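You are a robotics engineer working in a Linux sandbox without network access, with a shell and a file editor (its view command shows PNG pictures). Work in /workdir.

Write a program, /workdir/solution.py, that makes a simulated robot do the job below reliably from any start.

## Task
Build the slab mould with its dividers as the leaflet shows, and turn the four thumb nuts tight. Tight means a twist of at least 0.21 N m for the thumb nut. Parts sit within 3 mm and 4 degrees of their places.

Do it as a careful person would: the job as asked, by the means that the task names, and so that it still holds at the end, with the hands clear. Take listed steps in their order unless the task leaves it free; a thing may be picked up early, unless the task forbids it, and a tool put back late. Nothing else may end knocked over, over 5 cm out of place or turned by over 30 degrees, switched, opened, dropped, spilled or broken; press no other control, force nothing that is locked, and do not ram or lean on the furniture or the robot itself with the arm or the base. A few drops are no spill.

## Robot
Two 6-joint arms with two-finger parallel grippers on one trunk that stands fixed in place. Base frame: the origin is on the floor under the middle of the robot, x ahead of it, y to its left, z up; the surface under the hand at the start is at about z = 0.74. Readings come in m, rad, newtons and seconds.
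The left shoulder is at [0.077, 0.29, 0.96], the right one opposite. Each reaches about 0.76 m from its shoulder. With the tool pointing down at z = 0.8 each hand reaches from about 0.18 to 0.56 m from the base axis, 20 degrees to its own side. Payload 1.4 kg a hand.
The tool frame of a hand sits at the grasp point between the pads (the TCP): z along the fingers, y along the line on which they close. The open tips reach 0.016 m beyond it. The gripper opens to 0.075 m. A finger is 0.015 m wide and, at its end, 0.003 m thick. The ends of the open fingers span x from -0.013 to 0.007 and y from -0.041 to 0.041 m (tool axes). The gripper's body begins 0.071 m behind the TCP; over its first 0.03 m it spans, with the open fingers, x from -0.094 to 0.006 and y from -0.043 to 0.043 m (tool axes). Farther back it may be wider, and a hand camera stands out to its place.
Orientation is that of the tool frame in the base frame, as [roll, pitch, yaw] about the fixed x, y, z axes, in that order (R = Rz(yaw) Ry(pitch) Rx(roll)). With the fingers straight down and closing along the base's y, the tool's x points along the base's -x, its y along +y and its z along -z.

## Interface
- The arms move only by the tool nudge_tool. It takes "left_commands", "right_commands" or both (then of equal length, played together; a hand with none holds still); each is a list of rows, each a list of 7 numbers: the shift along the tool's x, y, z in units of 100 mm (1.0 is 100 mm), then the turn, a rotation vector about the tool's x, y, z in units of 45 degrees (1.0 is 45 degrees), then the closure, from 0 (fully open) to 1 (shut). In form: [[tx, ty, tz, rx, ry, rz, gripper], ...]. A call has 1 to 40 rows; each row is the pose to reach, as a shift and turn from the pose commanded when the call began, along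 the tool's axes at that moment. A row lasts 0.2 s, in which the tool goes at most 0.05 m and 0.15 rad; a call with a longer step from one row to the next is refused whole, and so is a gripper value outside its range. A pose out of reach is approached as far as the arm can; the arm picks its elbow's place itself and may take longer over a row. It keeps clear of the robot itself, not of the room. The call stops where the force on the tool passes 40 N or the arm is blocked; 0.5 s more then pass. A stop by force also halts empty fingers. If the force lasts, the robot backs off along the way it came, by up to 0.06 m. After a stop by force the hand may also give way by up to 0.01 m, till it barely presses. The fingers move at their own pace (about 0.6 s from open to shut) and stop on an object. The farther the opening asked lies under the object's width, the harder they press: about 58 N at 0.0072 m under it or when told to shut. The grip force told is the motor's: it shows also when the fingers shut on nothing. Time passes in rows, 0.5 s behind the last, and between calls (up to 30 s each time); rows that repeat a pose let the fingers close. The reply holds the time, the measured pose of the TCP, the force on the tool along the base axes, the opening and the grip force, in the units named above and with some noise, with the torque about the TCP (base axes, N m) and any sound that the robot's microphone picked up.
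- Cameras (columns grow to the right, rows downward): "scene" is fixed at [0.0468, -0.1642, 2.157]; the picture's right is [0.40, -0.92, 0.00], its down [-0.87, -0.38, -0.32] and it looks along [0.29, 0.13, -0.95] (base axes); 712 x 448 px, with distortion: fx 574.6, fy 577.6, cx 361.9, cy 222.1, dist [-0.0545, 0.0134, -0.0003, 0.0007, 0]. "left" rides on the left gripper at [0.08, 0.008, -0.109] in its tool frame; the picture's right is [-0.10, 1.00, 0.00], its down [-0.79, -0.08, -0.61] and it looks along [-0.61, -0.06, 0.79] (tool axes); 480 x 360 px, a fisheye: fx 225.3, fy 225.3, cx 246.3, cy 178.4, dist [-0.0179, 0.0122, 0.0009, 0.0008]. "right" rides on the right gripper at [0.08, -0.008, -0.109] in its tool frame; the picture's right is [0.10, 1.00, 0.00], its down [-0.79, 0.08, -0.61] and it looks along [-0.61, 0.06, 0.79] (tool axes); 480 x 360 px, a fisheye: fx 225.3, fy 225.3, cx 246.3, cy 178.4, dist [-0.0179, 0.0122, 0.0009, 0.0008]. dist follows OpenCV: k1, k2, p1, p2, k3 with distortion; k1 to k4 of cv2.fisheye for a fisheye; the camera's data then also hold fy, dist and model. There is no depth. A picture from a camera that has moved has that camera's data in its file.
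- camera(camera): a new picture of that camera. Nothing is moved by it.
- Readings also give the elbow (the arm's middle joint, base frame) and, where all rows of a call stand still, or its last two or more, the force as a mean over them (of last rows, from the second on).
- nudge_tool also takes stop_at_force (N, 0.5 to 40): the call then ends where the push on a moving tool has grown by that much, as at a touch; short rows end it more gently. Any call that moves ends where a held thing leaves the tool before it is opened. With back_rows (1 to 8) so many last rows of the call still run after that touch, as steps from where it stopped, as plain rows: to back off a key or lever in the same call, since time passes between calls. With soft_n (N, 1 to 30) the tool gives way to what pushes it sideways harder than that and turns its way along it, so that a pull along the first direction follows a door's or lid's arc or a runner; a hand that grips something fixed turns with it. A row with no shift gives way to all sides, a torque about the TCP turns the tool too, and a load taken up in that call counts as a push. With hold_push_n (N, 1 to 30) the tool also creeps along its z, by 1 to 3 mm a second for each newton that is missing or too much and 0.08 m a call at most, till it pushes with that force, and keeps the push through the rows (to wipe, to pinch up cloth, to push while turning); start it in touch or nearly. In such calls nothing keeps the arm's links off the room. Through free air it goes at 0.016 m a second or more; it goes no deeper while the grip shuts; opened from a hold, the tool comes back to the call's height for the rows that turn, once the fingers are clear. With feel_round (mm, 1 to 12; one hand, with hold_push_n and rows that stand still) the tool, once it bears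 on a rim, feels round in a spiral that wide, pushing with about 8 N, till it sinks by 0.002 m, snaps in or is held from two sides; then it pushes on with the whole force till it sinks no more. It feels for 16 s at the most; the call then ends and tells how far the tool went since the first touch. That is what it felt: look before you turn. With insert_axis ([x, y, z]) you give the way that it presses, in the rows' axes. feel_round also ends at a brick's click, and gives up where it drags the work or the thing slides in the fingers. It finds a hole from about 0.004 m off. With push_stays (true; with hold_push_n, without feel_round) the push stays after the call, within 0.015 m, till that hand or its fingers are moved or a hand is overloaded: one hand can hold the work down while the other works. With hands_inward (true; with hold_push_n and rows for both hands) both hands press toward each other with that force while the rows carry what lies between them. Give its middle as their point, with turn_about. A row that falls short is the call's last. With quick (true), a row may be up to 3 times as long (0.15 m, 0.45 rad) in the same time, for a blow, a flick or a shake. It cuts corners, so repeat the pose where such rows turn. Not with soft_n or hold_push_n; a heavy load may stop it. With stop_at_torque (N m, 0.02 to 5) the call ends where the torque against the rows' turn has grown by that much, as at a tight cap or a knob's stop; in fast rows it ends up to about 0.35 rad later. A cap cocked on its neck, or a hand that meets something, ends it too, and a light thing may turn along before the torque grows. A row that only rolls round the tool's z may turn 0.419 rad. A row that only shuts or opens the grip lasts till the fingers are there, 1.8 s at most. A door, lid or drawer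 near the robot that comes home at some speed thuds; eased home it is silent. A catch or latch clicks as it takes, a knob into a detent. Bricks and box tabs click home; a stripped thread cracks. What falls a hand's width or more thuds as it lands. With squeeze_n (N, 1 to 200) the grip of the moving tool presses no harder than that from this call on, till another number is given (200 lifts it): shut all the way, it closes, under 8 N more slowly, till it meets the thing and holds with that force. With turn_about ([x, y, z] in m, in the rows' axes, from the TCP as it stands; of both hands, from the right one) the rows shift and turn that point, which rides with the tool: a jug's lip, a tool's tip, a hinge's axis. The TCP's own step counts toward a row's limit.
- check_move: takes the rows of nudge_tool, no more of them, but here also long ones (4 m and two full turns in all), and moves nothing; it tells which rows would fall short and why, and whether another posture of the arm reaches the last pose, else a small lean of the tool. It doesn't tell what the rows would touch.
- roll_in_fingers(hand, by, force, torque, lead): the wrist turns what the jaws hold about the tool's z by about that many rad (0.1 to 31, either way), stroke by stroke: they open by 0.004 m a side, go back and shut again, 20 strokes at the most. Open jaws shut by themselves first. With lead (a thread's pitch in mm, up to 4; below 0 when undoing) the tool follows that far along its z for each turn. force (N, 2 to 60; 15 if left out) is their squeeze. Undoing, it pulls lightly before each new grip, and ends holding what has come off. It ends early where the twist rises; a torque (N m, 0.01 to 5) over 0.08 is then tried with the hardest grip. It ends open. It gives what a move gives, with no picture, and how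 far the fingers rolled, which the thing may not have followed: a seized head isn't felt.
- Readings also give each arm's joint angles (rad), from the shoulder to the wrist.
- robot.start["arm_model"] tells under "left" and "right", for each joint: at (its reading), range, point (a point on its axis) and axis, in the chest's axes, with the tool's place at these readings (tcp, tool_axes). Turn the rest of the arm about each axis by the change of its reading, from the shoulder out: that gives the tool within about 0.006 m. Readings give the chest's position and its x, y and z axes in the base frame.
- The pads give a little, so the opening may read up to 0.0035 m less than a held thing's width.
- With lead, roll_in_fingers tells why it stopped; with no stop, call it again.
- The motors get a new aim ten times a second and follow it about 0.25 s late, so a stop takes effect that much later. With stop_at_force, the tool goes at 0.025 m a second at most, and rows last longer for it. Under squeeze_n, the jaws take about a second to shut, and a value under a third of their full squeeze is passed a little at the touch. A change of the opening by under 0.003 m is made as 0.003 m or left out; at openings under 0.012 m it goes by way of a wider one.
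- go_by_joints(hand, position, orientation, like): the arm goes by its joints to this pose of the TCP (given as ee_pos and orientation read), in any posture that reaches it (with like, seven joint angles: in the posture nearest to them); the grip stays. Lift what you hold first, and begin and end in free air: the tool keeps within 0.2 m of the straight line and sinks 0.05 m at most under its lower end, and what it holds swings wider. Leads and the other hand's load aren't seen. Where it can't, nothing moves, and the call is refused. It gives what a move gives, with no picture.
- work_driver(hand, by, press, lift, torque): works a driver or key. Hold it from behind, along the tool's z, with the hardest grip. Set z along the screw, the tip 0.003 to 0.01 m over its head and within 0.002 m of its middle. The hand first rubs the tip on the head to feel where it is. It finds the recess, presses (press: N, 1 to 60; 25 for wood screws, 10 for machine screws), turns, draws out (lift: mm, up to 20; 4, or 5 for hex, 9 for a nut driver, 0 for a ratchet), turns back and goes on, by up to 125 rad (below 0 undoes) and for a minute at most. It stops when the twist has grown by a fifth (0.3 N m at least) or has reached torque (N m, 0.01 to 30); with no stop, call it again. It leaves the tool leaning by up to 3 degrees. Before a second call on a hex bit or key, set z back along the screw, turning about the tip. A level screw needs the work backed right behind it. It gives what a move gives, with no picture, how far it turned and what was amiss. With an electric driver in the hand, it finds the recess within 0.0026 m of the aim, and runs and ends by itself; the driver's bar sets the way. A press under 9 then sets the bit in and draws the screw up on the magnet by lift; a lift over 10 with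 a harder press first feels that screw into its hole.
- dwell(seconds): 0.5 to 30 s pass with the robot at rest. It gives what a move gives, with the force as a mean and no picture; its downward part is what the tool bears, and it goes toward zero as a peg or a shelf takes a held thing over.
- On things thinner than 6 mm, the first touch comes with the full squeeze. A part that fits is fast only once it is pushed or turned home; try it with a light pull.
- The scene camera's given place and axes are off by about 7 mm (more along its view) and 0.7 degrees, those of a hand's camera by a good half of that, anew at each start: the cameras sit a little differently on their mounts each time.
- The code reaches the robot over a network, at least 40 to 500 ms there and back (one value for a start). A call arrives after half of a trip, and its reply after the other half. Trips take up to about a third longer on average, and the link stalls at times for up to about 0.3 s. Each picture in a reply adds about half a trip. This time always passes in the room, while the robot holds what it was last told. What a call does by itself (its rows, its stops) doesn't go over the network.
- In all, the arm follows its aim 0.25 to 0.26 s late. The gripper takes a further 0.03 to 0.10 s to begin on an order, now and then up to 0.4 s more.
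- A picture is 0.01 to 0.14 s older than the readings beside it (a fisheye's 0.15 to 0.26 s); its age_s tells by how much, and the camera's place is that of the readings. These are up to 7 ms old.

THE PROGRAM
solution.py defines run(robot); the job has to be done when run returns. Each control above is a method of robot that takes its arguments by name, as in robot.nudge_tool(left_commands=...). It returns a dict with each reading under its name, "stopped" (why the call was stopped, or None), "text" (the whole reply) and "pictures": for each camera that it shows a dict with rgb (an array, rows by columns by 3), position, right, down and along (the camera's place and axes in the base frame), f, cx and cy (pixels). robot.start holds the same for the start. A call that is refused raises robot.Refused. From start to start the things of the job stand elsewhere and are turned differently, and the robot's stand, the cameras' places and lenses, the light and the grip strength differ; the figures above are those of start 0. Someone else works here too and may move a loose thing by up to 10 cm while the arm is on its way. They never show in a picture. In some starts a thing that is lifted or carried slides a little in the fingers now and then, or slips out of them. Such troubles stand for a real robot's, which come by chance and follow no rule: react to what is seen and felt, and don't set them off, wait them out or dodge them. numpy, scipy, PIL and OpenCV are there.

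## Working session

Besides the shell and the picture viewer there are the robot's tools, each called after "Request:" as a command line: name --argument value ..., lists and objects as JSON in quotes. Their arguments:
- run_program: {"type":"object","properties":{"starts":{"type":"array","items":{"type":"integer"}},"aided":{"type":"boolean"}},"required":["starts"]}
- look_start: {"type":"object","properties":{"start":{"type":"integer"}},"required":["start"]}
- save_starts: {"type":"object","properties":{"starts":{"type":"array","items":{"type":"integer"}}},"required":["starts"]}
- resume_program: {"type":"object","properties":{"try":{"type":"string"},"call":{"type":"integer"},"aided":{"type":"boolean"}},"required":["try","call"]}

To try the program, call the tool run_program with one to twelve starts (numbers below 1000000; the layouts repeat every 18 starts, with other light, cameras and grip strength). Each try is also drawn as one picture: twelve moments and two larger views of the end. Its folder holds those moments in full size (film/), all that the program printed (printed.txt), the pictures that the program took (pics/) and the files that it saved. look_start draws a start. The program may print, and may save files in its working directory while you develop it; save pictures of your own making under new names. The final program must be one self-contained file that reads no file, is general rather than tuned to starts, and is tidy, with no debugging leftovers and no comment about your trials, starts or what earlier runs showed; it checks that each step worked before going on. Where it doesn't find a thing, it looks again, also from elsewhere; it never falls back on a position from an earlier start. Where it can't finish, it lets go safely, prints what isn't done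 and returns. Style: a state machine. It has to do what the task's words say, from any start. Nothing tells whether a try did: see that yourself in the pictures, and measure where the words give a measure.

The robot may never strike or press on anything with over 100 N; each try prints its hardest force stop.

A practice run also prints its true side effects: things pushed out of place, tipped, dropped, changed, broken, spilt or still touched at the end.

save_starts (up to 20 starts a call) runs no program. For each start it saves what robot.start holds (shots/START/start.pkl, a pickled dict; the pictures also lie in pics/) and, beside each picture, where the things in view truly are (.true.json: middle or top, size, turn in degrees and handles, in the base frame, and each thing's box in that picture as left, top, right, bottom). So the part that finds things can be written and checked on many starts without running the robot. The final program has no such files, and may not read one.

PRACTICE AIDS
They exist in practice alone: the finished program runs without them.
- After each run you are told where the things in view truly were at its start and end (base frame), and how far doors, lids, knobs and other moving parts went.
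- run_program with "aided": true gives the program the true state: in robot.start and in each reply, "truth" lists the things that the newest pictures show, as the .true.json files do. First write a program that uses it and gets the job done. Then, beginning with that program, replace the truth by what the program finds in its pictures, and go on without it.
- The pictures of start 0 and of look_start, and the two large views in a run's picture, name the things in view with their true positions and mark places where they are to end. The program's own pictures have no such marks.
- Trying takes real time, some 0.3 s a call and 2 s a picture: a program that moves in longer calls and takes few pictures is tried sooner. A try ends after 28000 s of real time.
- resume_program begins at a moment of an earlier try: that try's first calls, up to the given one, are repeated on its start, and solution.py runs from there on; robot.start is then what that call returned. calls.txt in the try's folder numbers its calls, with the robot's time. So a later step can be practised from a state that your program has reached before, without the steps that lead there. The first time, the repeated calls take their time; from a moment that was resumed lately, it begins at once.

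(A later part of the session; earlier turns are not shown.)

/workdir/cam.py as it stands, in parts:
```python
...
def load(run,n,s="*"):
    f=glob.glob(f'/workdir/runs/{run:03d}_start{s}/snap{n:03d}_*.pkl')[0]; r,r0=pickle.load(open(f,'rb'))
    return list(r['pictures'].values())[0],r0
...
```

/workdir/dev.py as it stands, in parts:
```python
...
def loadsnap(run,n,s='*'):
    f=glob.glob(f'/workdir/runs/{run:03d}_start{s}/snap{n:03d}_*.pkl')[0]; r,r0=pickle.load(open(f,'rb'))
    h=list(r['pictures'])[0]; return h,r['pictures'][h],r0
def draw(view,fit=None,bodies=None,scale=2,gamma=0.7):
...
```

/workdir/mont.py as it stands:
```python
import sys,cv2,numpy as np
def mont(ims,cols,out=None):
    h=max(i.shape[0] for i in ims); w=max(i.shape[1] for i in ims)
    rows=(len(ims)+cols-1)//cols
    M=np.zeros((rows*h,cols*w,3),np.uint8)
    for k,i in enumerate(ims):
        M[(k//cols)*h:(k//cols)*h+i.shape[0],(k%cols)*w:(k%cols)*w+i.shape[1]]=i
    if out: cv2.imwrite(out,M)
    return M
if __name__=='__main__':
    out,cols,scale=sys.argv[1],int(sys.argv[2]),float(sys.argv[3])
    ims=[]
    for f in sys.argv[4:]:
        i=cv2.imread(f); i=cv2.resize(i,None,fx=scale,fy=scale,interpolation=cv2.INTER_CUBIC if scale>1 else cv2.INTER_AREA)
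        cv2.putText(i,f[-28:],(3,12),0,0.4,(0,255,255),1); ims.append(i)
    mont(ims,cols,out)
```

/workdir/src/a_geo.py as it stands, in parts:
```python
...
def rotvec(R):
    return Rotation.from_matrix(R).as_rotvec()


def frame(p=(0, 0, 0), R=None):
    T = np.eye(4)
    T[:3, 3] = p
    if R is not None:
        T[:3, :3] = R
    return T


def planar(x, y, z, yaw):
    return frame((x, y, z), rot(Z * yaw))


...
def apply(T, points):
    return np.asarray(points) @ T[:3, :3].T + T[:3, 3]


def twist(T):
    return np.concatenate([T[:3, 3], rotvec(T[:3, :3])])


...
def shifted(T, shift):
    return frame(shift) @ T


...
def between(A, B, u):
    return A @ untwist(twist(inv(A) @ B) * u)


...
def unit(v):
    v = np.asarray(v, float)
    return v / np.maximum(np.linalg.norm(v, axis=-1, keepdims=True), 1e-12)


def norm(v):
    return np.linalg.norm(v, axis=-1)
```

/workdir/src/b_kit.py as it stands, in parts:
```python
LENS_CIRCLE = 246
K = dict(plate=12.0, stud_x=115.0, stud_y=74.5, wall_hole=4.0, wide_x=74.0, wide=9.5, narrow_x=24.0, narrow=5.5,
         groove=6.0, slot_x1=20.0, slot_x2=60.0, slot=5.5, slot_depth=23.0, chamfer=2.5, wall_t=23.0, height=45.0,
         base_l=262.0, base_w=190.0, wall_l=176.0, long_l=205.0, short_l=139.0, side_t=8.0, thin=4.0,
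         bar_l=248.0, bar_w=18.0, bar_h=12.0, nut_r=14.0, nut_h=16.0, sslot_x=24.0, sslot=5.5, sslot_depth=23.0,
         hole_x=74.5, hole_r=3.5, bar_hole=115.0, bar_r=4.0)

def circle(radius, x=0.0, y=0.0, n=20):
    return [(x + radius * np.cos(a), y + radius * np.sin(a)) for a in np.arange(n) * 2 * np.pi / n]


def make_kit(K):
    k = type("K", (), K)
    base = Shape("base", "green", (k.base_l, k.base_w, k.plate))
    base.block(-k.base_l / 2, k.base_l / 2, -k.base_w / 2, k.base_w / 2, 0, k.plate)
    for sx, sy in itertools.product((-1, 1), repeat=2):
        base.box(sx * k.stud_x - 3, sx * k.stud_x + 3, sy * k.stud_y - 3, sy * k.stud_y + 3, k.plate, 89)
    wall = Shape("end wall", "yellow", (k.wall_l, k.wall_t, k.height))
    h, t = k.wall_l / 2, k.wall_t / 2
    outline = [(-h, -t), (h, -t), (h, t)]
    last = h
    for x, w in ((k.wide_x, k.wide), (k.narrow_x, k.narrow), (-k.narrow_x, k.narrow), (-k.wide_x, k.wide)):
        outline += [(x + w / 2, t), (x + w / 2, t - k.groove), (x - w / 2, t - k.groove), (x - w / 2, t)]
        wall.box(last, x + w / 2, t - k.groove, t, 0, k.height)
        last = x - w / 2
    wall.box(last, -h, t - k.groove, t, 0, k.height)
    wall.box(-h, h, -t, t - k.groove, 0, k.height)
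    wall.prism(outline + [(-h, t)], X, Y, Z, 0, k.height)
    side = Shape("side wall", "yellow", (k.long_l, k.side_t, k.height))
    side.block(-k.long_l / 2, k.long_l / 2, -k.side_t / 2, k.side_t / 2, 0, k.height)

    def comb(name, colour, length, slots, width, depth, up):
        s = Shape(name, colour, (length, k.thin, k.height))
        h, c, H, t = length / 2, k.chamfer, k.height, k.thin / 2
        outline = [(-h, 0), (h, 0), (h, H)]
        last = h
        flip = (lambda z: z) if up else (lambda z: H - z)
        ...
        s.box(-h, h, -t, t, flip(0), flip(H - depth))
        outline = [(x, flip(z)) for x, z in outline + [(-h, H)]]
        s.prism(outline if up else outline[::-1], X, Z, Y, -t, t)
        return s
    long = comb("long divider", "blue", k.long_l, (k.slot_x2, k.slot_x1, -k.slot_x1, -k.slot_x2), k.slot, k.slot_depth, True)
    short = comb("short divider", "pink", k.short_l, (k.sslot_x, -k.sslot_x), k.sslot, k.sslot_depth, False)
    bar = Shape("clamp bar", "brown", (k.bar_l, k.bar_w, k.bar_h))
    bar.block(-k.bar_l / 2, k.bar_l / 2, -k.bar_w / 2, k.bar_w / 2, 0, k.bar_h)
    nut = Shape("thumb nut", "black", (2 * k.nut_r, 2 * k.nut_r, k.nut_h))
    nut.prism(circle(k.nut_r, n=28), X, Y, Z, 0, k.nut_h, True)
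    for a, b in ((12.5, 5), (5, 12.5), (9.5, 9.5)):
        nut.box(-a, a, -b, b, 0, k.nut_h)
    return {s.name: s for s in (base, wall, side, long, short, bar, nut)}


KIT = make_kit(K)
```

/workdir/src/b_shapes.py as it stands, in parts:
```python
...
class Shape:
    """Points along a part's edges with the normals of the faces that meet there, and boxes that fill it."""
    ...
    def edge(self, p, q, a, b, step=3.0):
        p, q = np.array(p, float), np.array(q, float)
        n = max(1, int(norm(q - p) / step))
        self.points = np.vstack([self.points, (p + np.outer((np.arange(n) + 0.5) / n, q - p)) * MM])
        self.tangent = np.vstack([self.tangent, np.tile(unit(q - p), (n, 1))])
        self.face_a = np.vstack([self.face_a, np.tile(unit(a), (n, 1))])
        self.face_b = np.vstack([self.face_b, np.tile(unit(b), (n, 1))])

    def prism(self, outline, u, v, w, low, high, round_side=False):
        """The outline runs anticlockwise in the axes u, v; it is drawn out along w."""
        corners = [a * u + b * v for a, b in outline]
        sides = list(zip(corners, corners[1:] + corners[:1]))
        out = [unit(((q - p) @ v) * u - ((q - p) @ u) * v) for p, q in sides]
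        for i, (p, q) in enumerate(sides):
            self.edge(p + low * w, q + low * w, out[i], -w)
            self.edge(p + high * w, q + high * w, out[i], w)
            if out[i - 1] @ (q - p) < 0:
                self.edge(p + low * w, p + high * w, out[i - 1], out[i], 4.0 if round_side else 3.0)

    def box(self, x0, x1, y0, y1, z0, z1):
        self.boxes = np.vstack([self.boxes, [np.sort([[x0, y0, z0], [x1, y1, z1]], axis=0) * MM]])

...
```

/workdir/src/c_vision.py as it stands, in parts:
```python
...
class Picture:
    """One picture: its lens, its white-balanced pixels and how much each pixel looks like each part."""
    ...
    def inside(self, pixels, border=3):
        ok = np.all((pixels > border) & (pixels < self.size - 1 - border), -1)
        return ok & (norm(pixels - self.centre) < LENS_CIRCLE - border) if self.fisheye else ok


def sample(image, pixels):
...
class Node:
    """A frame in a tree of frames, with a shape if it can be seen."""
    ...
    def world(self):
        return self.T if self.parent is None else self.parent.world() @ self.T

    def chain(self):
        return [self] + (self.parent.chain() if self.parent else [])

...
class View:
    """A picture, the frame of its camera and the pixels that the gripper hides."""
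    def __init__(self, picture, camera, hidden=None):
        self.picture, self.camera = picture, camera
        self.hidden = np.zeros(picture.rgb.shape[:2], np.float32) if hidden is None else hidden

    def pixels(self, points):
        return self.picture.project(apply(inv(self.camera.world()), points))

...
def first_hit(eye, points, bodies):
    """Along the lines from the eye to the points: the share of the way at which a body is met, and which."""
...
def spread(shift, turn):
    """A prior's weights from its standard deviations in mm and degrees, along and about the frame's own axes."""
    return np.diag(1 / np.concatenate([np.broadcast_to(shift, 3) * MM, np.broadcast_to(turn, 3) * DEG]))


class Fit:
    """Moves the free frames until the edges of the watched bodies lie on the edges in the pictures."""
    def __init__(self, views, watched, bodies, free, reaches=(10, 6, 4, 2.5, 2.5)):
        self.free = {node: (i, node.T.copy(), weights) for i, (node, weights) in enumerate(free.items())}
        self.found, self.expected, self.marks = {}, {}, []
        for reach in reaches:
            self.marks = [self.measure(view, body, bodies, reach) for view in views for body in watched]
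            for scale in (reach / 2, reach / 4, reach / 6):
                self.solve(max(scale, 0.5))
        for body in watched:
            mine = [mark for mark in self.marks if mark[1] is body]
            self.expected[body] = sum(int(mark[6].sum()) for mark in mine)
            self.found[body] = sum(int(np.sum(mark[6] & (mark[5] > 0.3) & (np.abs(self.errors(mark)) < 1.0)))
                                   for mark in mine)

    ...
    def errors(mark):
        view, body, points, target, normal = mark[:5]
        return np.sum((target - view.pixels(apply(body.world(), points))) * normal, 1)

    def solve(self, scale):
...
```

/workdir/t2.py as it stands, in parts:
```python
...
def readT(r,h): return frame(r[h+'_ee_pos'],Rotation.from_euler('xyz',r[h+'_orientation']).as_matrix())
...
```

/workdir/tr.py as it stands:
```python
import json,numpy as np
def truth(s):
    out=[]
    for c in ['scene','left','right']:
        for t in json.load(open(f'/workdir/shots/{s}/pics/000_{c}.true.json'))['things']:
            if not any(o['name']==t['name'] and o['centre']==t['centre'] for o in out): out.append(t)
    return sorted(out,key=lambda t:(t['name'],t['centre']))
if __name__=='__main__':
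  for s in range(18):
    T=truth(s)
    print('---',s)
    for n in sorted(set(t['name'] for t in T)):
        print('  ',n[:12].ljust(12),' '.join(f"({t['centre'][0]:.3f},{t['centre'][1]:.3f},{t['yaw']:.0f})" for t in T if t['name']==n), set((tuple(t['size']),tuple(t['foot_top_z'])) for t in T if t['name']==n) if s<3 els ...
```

```bash
cd /workdir; cat > tex.py <<'E'
from dev import *
def texture(views,B,body,o,u,v,ur,vr,ppm=8,power=6,gain=1.0,grid=5,occl=True):
    o,u,v=[np.array(a,float) for a in (o,u,v)]; n=np.cross(u,v)
    us=np.arange(ur[0]*ppm,ur[1]*ppm)/ppm; vs=np.arange(vr[1]*ppm,vr[0]*ppm,-1)/ppm
    P=(o+us[None,:,None]*u+vs[:,None,None]*v)*MM; T=body.world(); W=apply(T,P); N=T[:3,:3]@n
    acc=np.zeros(P.shape); ws=np.zeros(P.shape[:2])+1e-30
    for vw in views:
        eye=vw.camera.world()[:3,3]; d=eye-W; dist=norm(d); c=(d@N)/dist
        if c.max()<0.15: continue
        px=vw.pixels(W); ok=vw.picture.inside(px)&(sample(vw.hidden,px)<0.5)&(c>0.1)
        if not ok.any(): continue
        if occl:
            sm=W[::4,::4]; sh,_=first_hit(eye,sm.reshape(-1,3)+N*1.5*MM,[b for b in B if b is not body]); ok&=cv2.resize((sh>1).reshape(sm.shape[:2]).astype('u1'),ok.shape[::-1])>0
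        w=ok*(np.clip(c,0,1)/dist/10)**power
        acc+=w[...,None]*cv2.remap(vw.picture.rgb,px[...,0].astype('f4'),px[...,1].astype('f4'),cv2.INTER_CUBIC); ws+=w
    im=(np.clip(acc/ws[...,None]*gain/1.1,0,1)**0.8*255).astype('u1')[...,::-1].copy()
    for a in range(int(np.ceil(ur[0])),int(ur[1])):
        x=int((a-ur[0])*ppm); L=12 if a%grid==0 else 4; cv2.line(im,(x,0),(x,L),(0,0,255)); cv2.line(im,(x,im.shape[0]),(x,im.shape[0]-L),(0,0,255))
        if a%(2*grid)==0: cv2.putText(im,str(a),(x-8,24),0,0.4,(0,0,255))
    for a in range(int(np.ceil(vr[0])),int(vr[1])):
        y=int((vr[1]-a)*ppm); L=12 if a%grid==0 else 4; cv2.line(im,(0,y),(L,y),(0,0,255))
        if a%grid==0: cv2.putText(im,str(a),(14,y+4),0,0.4,(0,0,255))
    return im
def vstack(ims):
    w=max(i.shape[1] for i in ims); return np.vstack([np.pad(i,((0,3),(0,w-i.shape[1]),(0,0))) for i in ims])
def hstack(ims):
    w=max(i.shape[0] for i in ims); return np.hstack([np.pad(i,((0,w-i.shape[0]),(0,3),(0,0))) for i in ims])
E
cat > t4.py <<'E'
from tex import *
res=pickle.load(open('cal1.pkl','rb')); B,views=res[3]; V=[v for _,_,vs in views for v in vs]
get=lambda n:[b for b in B if b.shape.name==n]
w=get('end wall')[0]; bar=get('clamp bar')[0]; base=get('base')[0]; sd=get('short divider'); ld=get('long divider')
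ims=[texture(V,B,w,(0,0,45),X,Y,(-92,92),(-15,15),10),texture(V,B,w,(0,11.5,0),-X,Z,(-92,92),(-3,48),10)]
ims.append(hstack([texture(V,B,bar,(0,0,12),X,Y,(-128,-100),(-12,12),10,gain=2),texture(V,B,bar,(0,0,12),X,Y,(100,128),(-12,12),10,gain=2)]+[texture(V,B,base,(0,0,12),X,Y,r,(60,98) if k else (-98,-60),8,gain=2) for r in ((100,134),(-134,-100)) for k in (0,1)]))
cv2.imwrite('v/a.png',vstack(ims))
E
python3 t4.py
```

```text
(no output)
```

View /workdir/v/a.png

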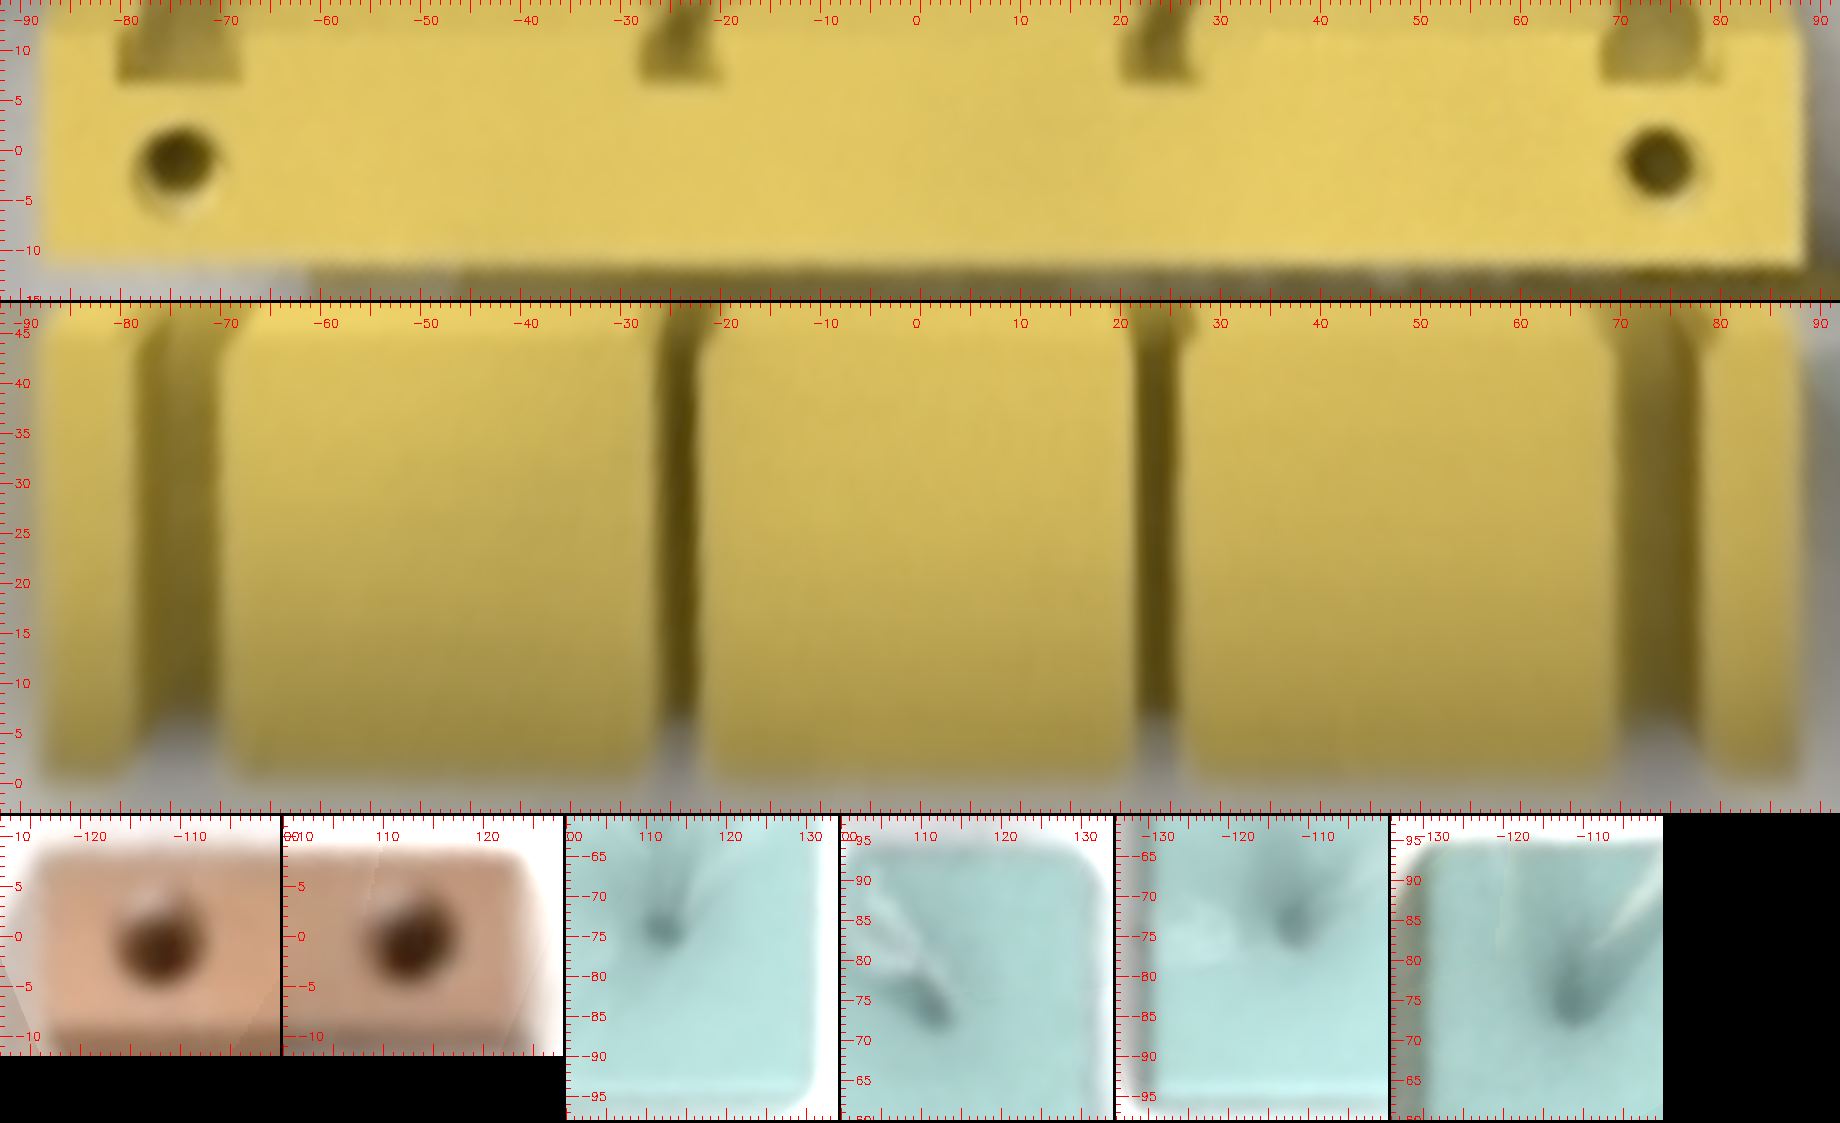

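```bash
cd /workdir; cat > t4.py <<'E'
from tex import *
res=pickle.load(open('cal1.pkl','rb')); B,views=res[3]; V=[v for _,_,vs in views for v in vs]
get=lambda n:[b for b in B if b.shape.name==n]
base=get('base')[0]; sd=get('short divider'); ld=get('long divider'); sw=get('side wall')
ims=[hstack([texture(V,B,sd[0],(0,2,0),-X,Z,(-75,75),(-8,48),6,gain=1.5),texture(V,B,sd[3],(0,-2,0),X,Z,(-75,75),(-8,48),6,gain=1.5)])]
ims.append(hstack([texture(V,B,ld[0],(0,0,45),X,Y,(-108,108),(-8,8),8,gain=1.2)]))
ims.append(hstack([texture(V,B,sw[0],(0,-4,0),X,Z,(-108,108),(-8,48),5,gain=1.2),texture(V,B,base,(111.5,-74,0),X,Z,(-22,22),(60,95),8,occl=False),texture(V,B,base,(-111.5,-74,0),-Y,Z,(-22,22),(60,95),8,occl=False)]))
rk=Node(between(sd[0].T,sd[3].T,0.5)); rl=Node(between(sw[0].T,ld[1].T,0.5))
ims.append(hstack([texture(V,B,rk,(0,0,10),X,Y,(-80,80),(-90,90),3,gain=2),texture(V,B,rl,(0,0,10),X,Y,(-80,80),(-90,90),3,gain=2),vstack([texture(V,B,base,(0,-95,0),X,Z,(-135,-50),(-5,20),8,gain=2),texture(V,B,base,(-131,0,0),-Y,Z,(15,100),(-5,20),8,gain=2)])]))
cv2.imwrite('v/a.png',vstack(ims))
E
python3 t4.py
```

```text
(no output)
```

View /workdir/v/a.png

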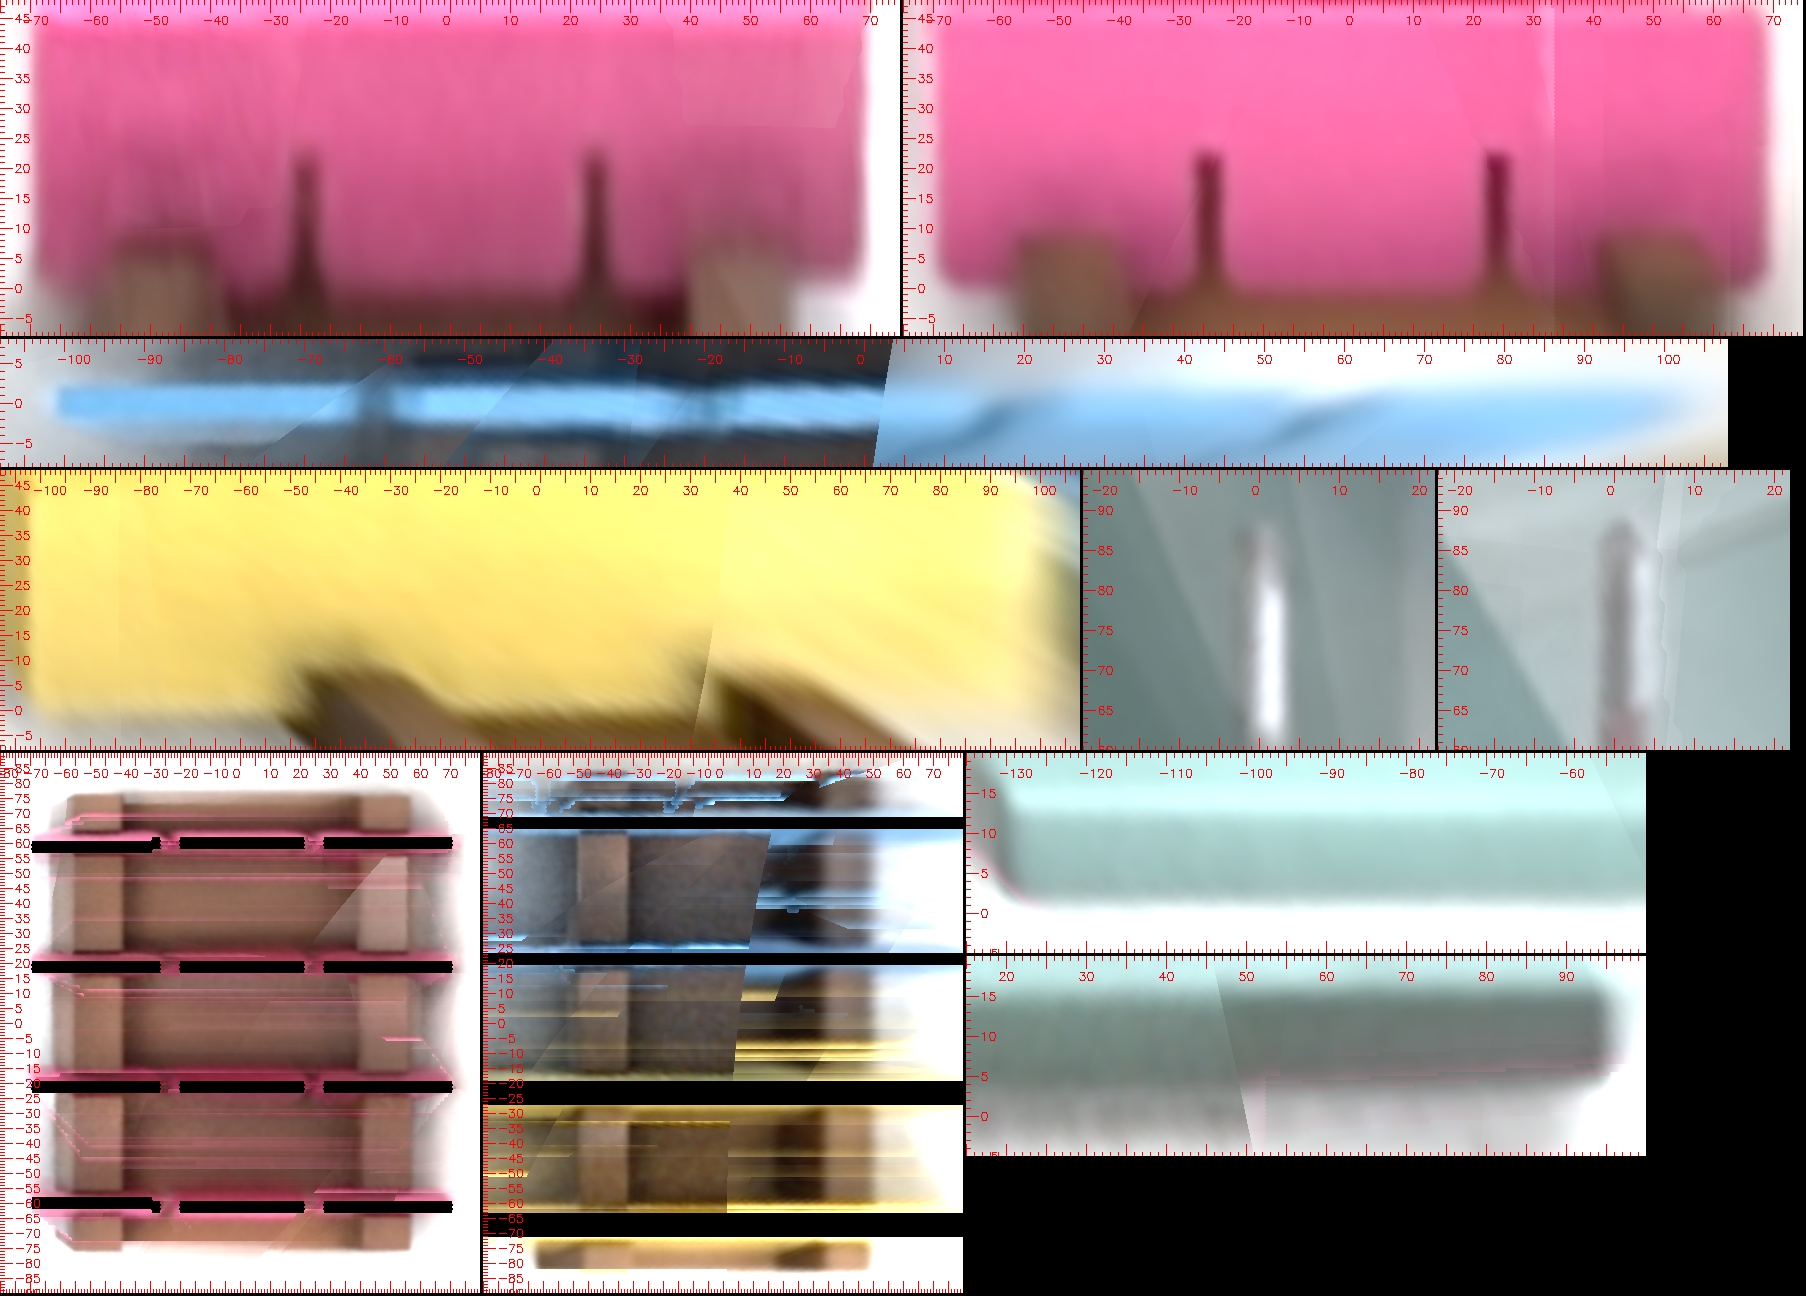

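```bash
cd /workdir; python3 - <<'E'
import re
s=open('src/b_shapes.py').read()
s=s.replace("n = max(1, int(norm(q - p) / step))","n = max(1, int(norm(q - p) / step + 0.13))")
s=s.replace('''    def prism(self, outline, u, v, w, low, high, round_side=False):
        """The outline runs anticlockwise in the axes u, v; it is drawn out along w."""''','''    def prism(self, outline, u, v, w, low, high, rims=True, uprights=True):
        """The outline runs anticlockwise in the axes u, v; it is drawn out along w."""''')
s=s.replace('''            self.edge(p + low * w, q + low * w, out[i], -w)
            self.edge(p + high * w, q + high * w, out[i], w)
            if out[i - 1] @ (q - p) < 0:
                self.edge(p + low * w, p + high * w, out[i - 1], out[i], 4.0 if round_side else 3.0)
''','''            if rims:
                self.edge(p + low * w, q + low * w, out[i], -w)
                self.edge(p + high * w, q + high * w, out[i], w)
            if uprights and out[i - 1] @ (q - p) < 0:
                self.edge(p + low * w, p + high * w, out[i - 1], out[i])

    def hole(self, x, y, z, radius):
        ring = [np.array([a, b, z]) for a, b in circle(radius, x, y, 12)]
        for p, q in zip(ring, ring[1:] + ring[:1]):
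            self.edge(p, q, Z + 0.45 * unit(np.cross(Z, q - p)), Z - 0.45 * unit(np.cross(Z, q - p)))
''')
open('src/b_shapes.py','w').write(s)
s=open('src/b_kit.py').read()
a=s.index('K = dict'); b=s.index('def circle')
s=s[:a]+'''K = dict(plate=12.0, foot=0.0, stud_x=111.5, stud_y=74.0, wide_x=74.0, wide=8.6, narrow_x=24.0, narrow=4.6,
         groove=5.0, slot_x1=20.0, slot_x2=60.0, slot=4.6, slot_depth=23.0, chamfer=2.0, wall_t=23.0, height=45.0,
         base_l=262.0, base_w=190.0, wall_l=176.0, long_l=205.0, short_l=139.0, side_t=8.0, thin=4.0,
         bar_l=248.0, bar_w=18.0, bar_h=12.0, nut_r=14.0, nut_h=16.0, sslot_x=24.0, sslot=4.6, sslot_depth=23.0,
         hole_x=74.0, hole_y=-2.0, hole_r=3.3, hole_z=1.7, bar_hole=111.5, bar_r=3.3,
         rack_h=16.0, sr_x=56.0, sr_y=76.0, lr_x=48.0, lr_y0=-83.0, lr_y1=81.0, rail=16.0,
         fx0=7., fy0=2., fz0=11., fx1=7., fy1=7., fz1=-14., fx2=8., fy2=22., fz2=-58., fx3=8., fy3=23., fz3=-68.,
         ix0=0., iz0=10., iy0=0., ix1=-8., iz1=4., iy1=0., ix2=-20., iz2=-8., iy2=0., ix3=-40., iz3=-42., iy3=0.)


'''+s[b:]
s=s.replace("k.base_w / 2, 0, k.plate)","k.base_w / 2, k.foot, k.plate)")
a=s.index('    outline = [(-h, -t), (h, -t), (h, t)]'); b=s.index('    side = Shape')
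s=s[:a]+'''    grooves = ((k.wide_x, k.wide), (k.narrow_x, k.narrow), (-k.narrow_x, k.narrow), (-k.wide_x, k.wide))
    for c in (0, k.chamfer):
        outline = [(-h, -t), (h, -t), (h, t)]
        for x, w in grooves:
            outline += [(x + w / 2 + c, t), (x + w / 2 + c, t - k.groove), (x - w / 2 - c, t - k.groove), (x - w / 2 - c, t)]
        wall.prism(outline + [(-h, t)], X, Y, Z, k.chamfer - c, k.height - k.chamfer + c, rims=c > 0, uprights=c == 0)
    last = h
    for x, w in grooves:
        wall.box(last, x + w / 2, t - k.groove, t, 0, k.height)
        last = x - w / 2
    wall.box(last, -h, t - k.groove, t, 0, k.height)
    wall.box(-h, h, -t, t - k.groove, 0, k.height)
    for s in (-1, 1):
        wall.hole(s * k.hole_x, k.hole_y, k.height - k.hole_z, k.hole_r)
'''+s[b:]
s=s.replace('''    nut = Shape''','''    for s in (-1, 1):
        bar.hole(s * k.bar_hole, 0, k.bar_h - k.hole_z, k.bar_r)
    racks = []
    for name, x, y0, y1 in (("short rack", k.sr_x, -k.sr_y, k.sr_y), ("long rack", k.lr_x, k.lr_y0, k.lr_y1)):
        r = Shape(name, "brown", (2 * x, y1 - y0, k.rack_h))
        r.prism([(-x, 0), (x, 0), (x, k.rack_h), (x - k.rail, k.rack_h), (x - k.rail, 6), (k.rail - x, 6), (k.rail - x, k.rack_h), (-x, k.rack_h)], X, Z, Y, y0, y1)
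        r.box(-x, x, y0, y1, 0, 6)
        for s in (-1, 1):
            r.box(s * x, s * (x - k.rail), y0, y1, 6, k.rack_h)
        racks.append(r)
    fingers = []
    for s in (-1, 1):
        f = Shape(f"finger{s}", "black", (1, 1, 1))
        outer = np.array([[K[f"f{a}{i}"] for a in "xyz"] for i in range(4)]) * [1, s, 1]
        inner = np.array([[K[f"i{a}{i}"] for a in "xyz"] for i in range(4)]) * [1, s, 1]
        for p, q in zip(outer, outer[1:]):
            f.edge(p, q, X, (-0.8, s, 0.6), 2.0)
        for p, q in zip(inner, inner[1:]):
            f.edge(p, q, (0.1, -s, 0), (-1, 0, 0.6), 2.0)
        f.hull = np.vstack([outer, inner, outer * [1, 0, 1]]) * MM
        fingers.append(f)
    nut = Shape''').replace(", 0, k.nut_h, True)",", 0, k.nut_h)").replace("bar, nut)}","bar, nut, *racks, *fingers)}")
open('src/b_kit.py','w').write(s)
s=open('src/c_vision.py').read()
s=s.replace('''        self.picture, self.camera = picture, camera
''','''        self.picture, self.camera, self.own = picture, camera, []
''')
s=s.replace("for view in views for body in watched]","for view in views for body in watched + view.own]")
open('src/c_vision.py','w').write(s)
E
cat > dims.py <<'E'
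from dev import *
from scipy.spatial import cKDTree
np.set_printoptions(linewidth=200,suppress=True)
def dimfit(fits,keys,sig=2.0,K0=None,bias=None):
    """Schur-reduced GN for shape params (+ pixel bias per colour for border edges). fits: list of Fit"""
    base=make_kit(K); dk={}
    for key in keys:
        K2=dict(K); K2[key]+=1e-3; k2=make_kit(K2)
        for n in base: dk[key,n]=(k2[n].points-base[n].points)/1e-3
    cols=['green','yellow','blue','pink','brown','black']; m=len(keys)+6
    HH=np.diag([sig**-2.]*len(keys)+[1/0.3**2]*6); gg=np.r_[[-(K[k]-K0[k])/sig**2 for k in keys],np.zeros(6)]
    trees={n:cKDTree(base[n].points) for n in base}
    for f in fits:
        size=6*len(f.free); H=np.zeros((size+m,size+m)); g=np.zeros(size+m)
        for node,(i,prior,W) in f.free.items():
            H[6*i:6*i+6,6*i:6*i+6]=W.T@W; g[6*i:6*i+6]=-W.T@W@twist(inv(prior)@node.T)
        for view,body,points,target,normal,quality,border in f.marks:
            if not len(points): continue
            moved=[(n,1) for n in body.chain() if n not in view.camera.chain() and n in f.free]+[(n,-1) for n in view.camera.chain() if n not in body.chain() and n in f.free]
            world=apply(body.world(),points); px=view.pixels(world+np.vstack([np.zeros(3),np.eye(3)*1e-5])[:,None])
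            e=np.sum((target-px[0])*normal,1); G=np.sum((px[1:]-px[0])*normal,-1).T/1e-5; J=[];c=[]
            for node,sg in moved:
                T=node.world(); l=sg*G@T[:3,:3]; J+=[l,np.cross(apply(inv(T),world),l)]; c+=range(6*f.free[node][0],6*f.free[node][0]+6)
            idx=trees[body.shape.name].query(points)[1]; l=G@body.world()[:3,:3]
            Bc=np.zeros((len(e),6)); Bc[:,cols.index(body.shape.colour)]=border
            J+=[np.stack([np.sum(l*dk[k,body.shape.name][idx],1) for k in keys],1),Bc]; c+=range(size,size+m)
            J=np.hstack(J); Wt=J*(quality/(1+(e/0.8)**2)**2)[:,None]; H[np.ix_(c,c)]+=Wt.T@J; g[c]+=Wt.T@e
        S=np.linalg.solve(H[:size,:size],H[:size,size:]); HH+=H[size:,size:]-H[size:,:size]@S; gg+=g[size:]-S.T@g[:size]
    d=np.linalg.solve(HH,gg); sd=np.sqrt(np.diag(np.linalg.inv(HH)))
    for k,x in zip(keys,d): K[k]+=x
    return ' '.join(f'{k}={K[k]:.2f}({s:.2f})' for k,s in zip(keys,sd))+' bias '+str(d[-6:].round(2))
E
cat > t5.py <<'E'
from dims import *
import t2
res=pickle.load(open('cal1.pkl','rb')); K0=dict(K)
S=[]
for s,(B,views) in res.items():
    V=[v for _,_,vs in views for v in vs]; get=lambda n:[b for b in B if b.shape.name==n]
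    for v in V: v.own=[]
    sd=get('short divider'); ld=get('long divider'); sw=get('side wall')
    B.append(Node(shifted(between(sd[0].T,sd[3].T,0.5),-Z*0.006),None,KIT['short rack'])); B.append(Node(shifted(between(sw[0].T,ld[1].T,0.5),-Z*0.006),None,KIT['long rack']))
    for w in get('end wall'):
        sc=[]
        for k in range(2):
            w.shape=KIT['end wall']; w.T=w.T@planar(0,0,0,np.pi); f=Fit(V,[w],B,{},(2.5,)); sc.append(sum((m[5]*(np.abs(Fit.errors(m))<1)).sum() for m in f.marks))
        if sc[0]>sc[1]: w.T=w.T@planar(0,0,0,np.pi)
        print(np.round(sc))
    S.append((B,V))
keys='plate foot base_l base_w wide_x wide narrow_x narrow groove slot_x1 slot_x2 slot slot_depth wall_t wall_l long_l short_l side_t thin bar_l bar_w bar_h sslot_x sslot sslot_depth hole_x hole_y hole_r bar_hole bar_r rack_h sr_x sr_y lr_x lr_y0 lr_y1 rail nut_r nut_h height'.split()
for it in range(3):
    kit=make_kit(K); fits=[]
    for B,V in S:
        for b in B: b.shape=kit[b.shape.name]
        free={v.camera.parent:spread(10,4) for v in V}; free.update({b:spread((.1,.1,.02),(.05,.05,.5)) if 'rack' not in b.shape.name else spread((2,2,.02),(.05,.05,.5)) for b in B})
        fits.append(Fit(V,B,B,free,(3,2.5)))
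    o=dimfit(fits,keys,K0=K0)
print(o); pickle.dump((S,K),open('cal2.pkl','wb'))
E
time python3 t5.py
```

```text
[4690. 6497.]
[3963. 3785.]
[6288. 4507.]
[6563. 4700.]
plate=13.70(0.10) foot=2.62(0.11) base_l=262.05(0.15) base_w=189.86(0.14) wide_x=74.06(0.04) wide=8.57(0.08) narrow_x=24.02(0.03) narrow=4.64(0.07) groove=4.57(0.06) slot_x1=19.94(0.07) slot_x2=59.88(0.08) slot=5.54(0.10) slot_depth=22.88(0.35) wall_t=23.23(0.05) wall_l=176.25(0.08) long_l=204.14(0.12) short_l=138.86(0.08) side_t=8.47(0.05) thin=4.49(0.03) bar_l=247.89(0.13) bar_w=18.32(0.08) bar_h=11.86(0.06) sslot_x=23.97(0.04) sslot=4.78(0.08) sslot_depth=23.07(0.25) hole_x=74.18(0.08) hole_y=-2.60(0.09) hole_r=3.35(0.06) bar_hole=111.85(0.12) bar_r=3.48(0.09) rack_h=17.77(0.09) sr_x=56.11(0.05) sr_y=75.99(0.05) lr_x=48.03(0.08) lr_y0=-83.93(1.00) lr_y1=82.46(1.01) rail=16.22(0.06) nut_r=14.51(0.07) nut_h=15.18(0.10) height=44.84(0.04) bias [ 0.05 -0.04 -0.09 -0.18 -0.1  -0.11]
real	0m37.393s
user	0m43.024s
sys	0m1.555s
```

```bash
cd /workdir; sed -i 's/plate=12.0, foot=0.0, stud_x=111.5/plate=14.0, foot=2.0, stud_x=112.0/; s/groove=5.0/groove=4.8/; s/hole_y=-2.0/hole_y=-2.5/; s/bar_hole=111.5/bar_hole=112.0/; s/rack_h=16.0/rack_h=18.0/; s/lr_y0=-83.0, lr_y1=81.0/lr_y0=-83.5, lr_y1=83.5/; s/nut_r=14.0/nut_r=14.3/' src/b_kit.py
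cat > t6.py <<'E'
from dims import *
from t2 import readT
K0=dict(K); G=[]
def add(v,tool,w):
    v.w=w; v.tool=tool
for s in range(18):
    st=pickle.load(open(f'shots/{s}/start.pkl','rb'))
    for h in ('left','right'):
        items=[(st['pictures'][h],st)]
        if s in (3,13): items+=[(d,r) for hh,d,r in (loadsnap(5,n,s) for n in range(2,58)) if hh==h][:15]
        if s==0 and h=='right': items+=[loadsnap(4,n,0)[1:] for n in (1,2,3,4)]
        P=Picture(items[0][0]); cam=Node(inv(readT(st,h))@P.given); V=[]
        for d,r in items:
            v=View(Picture(d),cam); w=r[h+'_gripper_width']; v.own=[Node(frame((0,k*w/2,0)),None,KIT[f'finger{k}']) for k in (-1,1)]; v.w=w; V.append(v)
        G.append((s,h,cam,cam.T.copy(),V))
keys=[k for k in K if k[0] in 'fi' and k[1] in 'xyz' and k[2].isdigit() and k not in('iy0',)]
for it in range(7):
    kit=make_kit(K); fits=[]
    for s,h,cam,T0,V in G:
        for v in V:
            for b in v.own: b.shape=kit[b.shape.name]
        cam.T=T0.copy(); fits.append(Fit(V,[],[],{cam:spread(2.5,0.3)},(12,8,5,3,2.5)))
    o=dimfit(fits,keys,3.0,K0)
print(o)
E_=np.array([np.r_[(cam.T[:3,3]-T0[:3,3])/MM,rotvec(cam.T[:3,:3]@T0[:3,:3].T)/DEG] for s,h,cam,T0,V in G]); print(E_.mean(0).round(2),E_.std(0).round(2)); print(E_[[6,7,26,27]].round(2))
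mont([draw(G[i][4][j],fits[i],scale=3)[400:900,200:1250] for i,j in ((7,1),(7,2),(7,3),(0,0))],2,'v/a.png'); pickle.dump(K,open('K.pkl','wb'))
E
time python3 t6.py
```

```text
fx0=8.02(0.43) fy0=2.18(0.55) fz0=10.93(2.95) fx1=8.22(0.42) fy1=6.46(0.11) fz1=-13.47(0.47) fx2=8.66(0.41) fy2=22.80(0.09) fz2=-54.12(0.45) fx3=9.24(0.47) fy3=22.61(0.12) fz3=-67.75(3.00) ix0=-5.44(1.95) iz0=15.63(2.23) ix1=-13.03(1.37) iz1=5.79(1.58) iy1=-0.29(0.19) ix2=-20.79(1.36) iz2=-2.63(1.54) iy2=0.03(0.16) ix3=-48.47(2.01) iz3=-34.41(2.29) iy3=1.81(0.19) bias [ 0.    0.    0.    0.    0.   -0.12]
[ 0.17  0.64 -0.15 -0.11  0.04  0.01] [2.89 2.51 3.72 0.13 0.13 0.13]
[[-2.52  2.93  6.73 -0.1   0.1   0.29]
 [-0.94  0.77  7.9   0.09  0.25  0.13]
 [-4.34 -6.15  6.37  0.02 -0.08  0.29]
 [ 6.16  2.56 -3.15 -0.04  0.46  0.11]]
real	0m13.456s
user	0m13.017s
sys	0m0.603s
```

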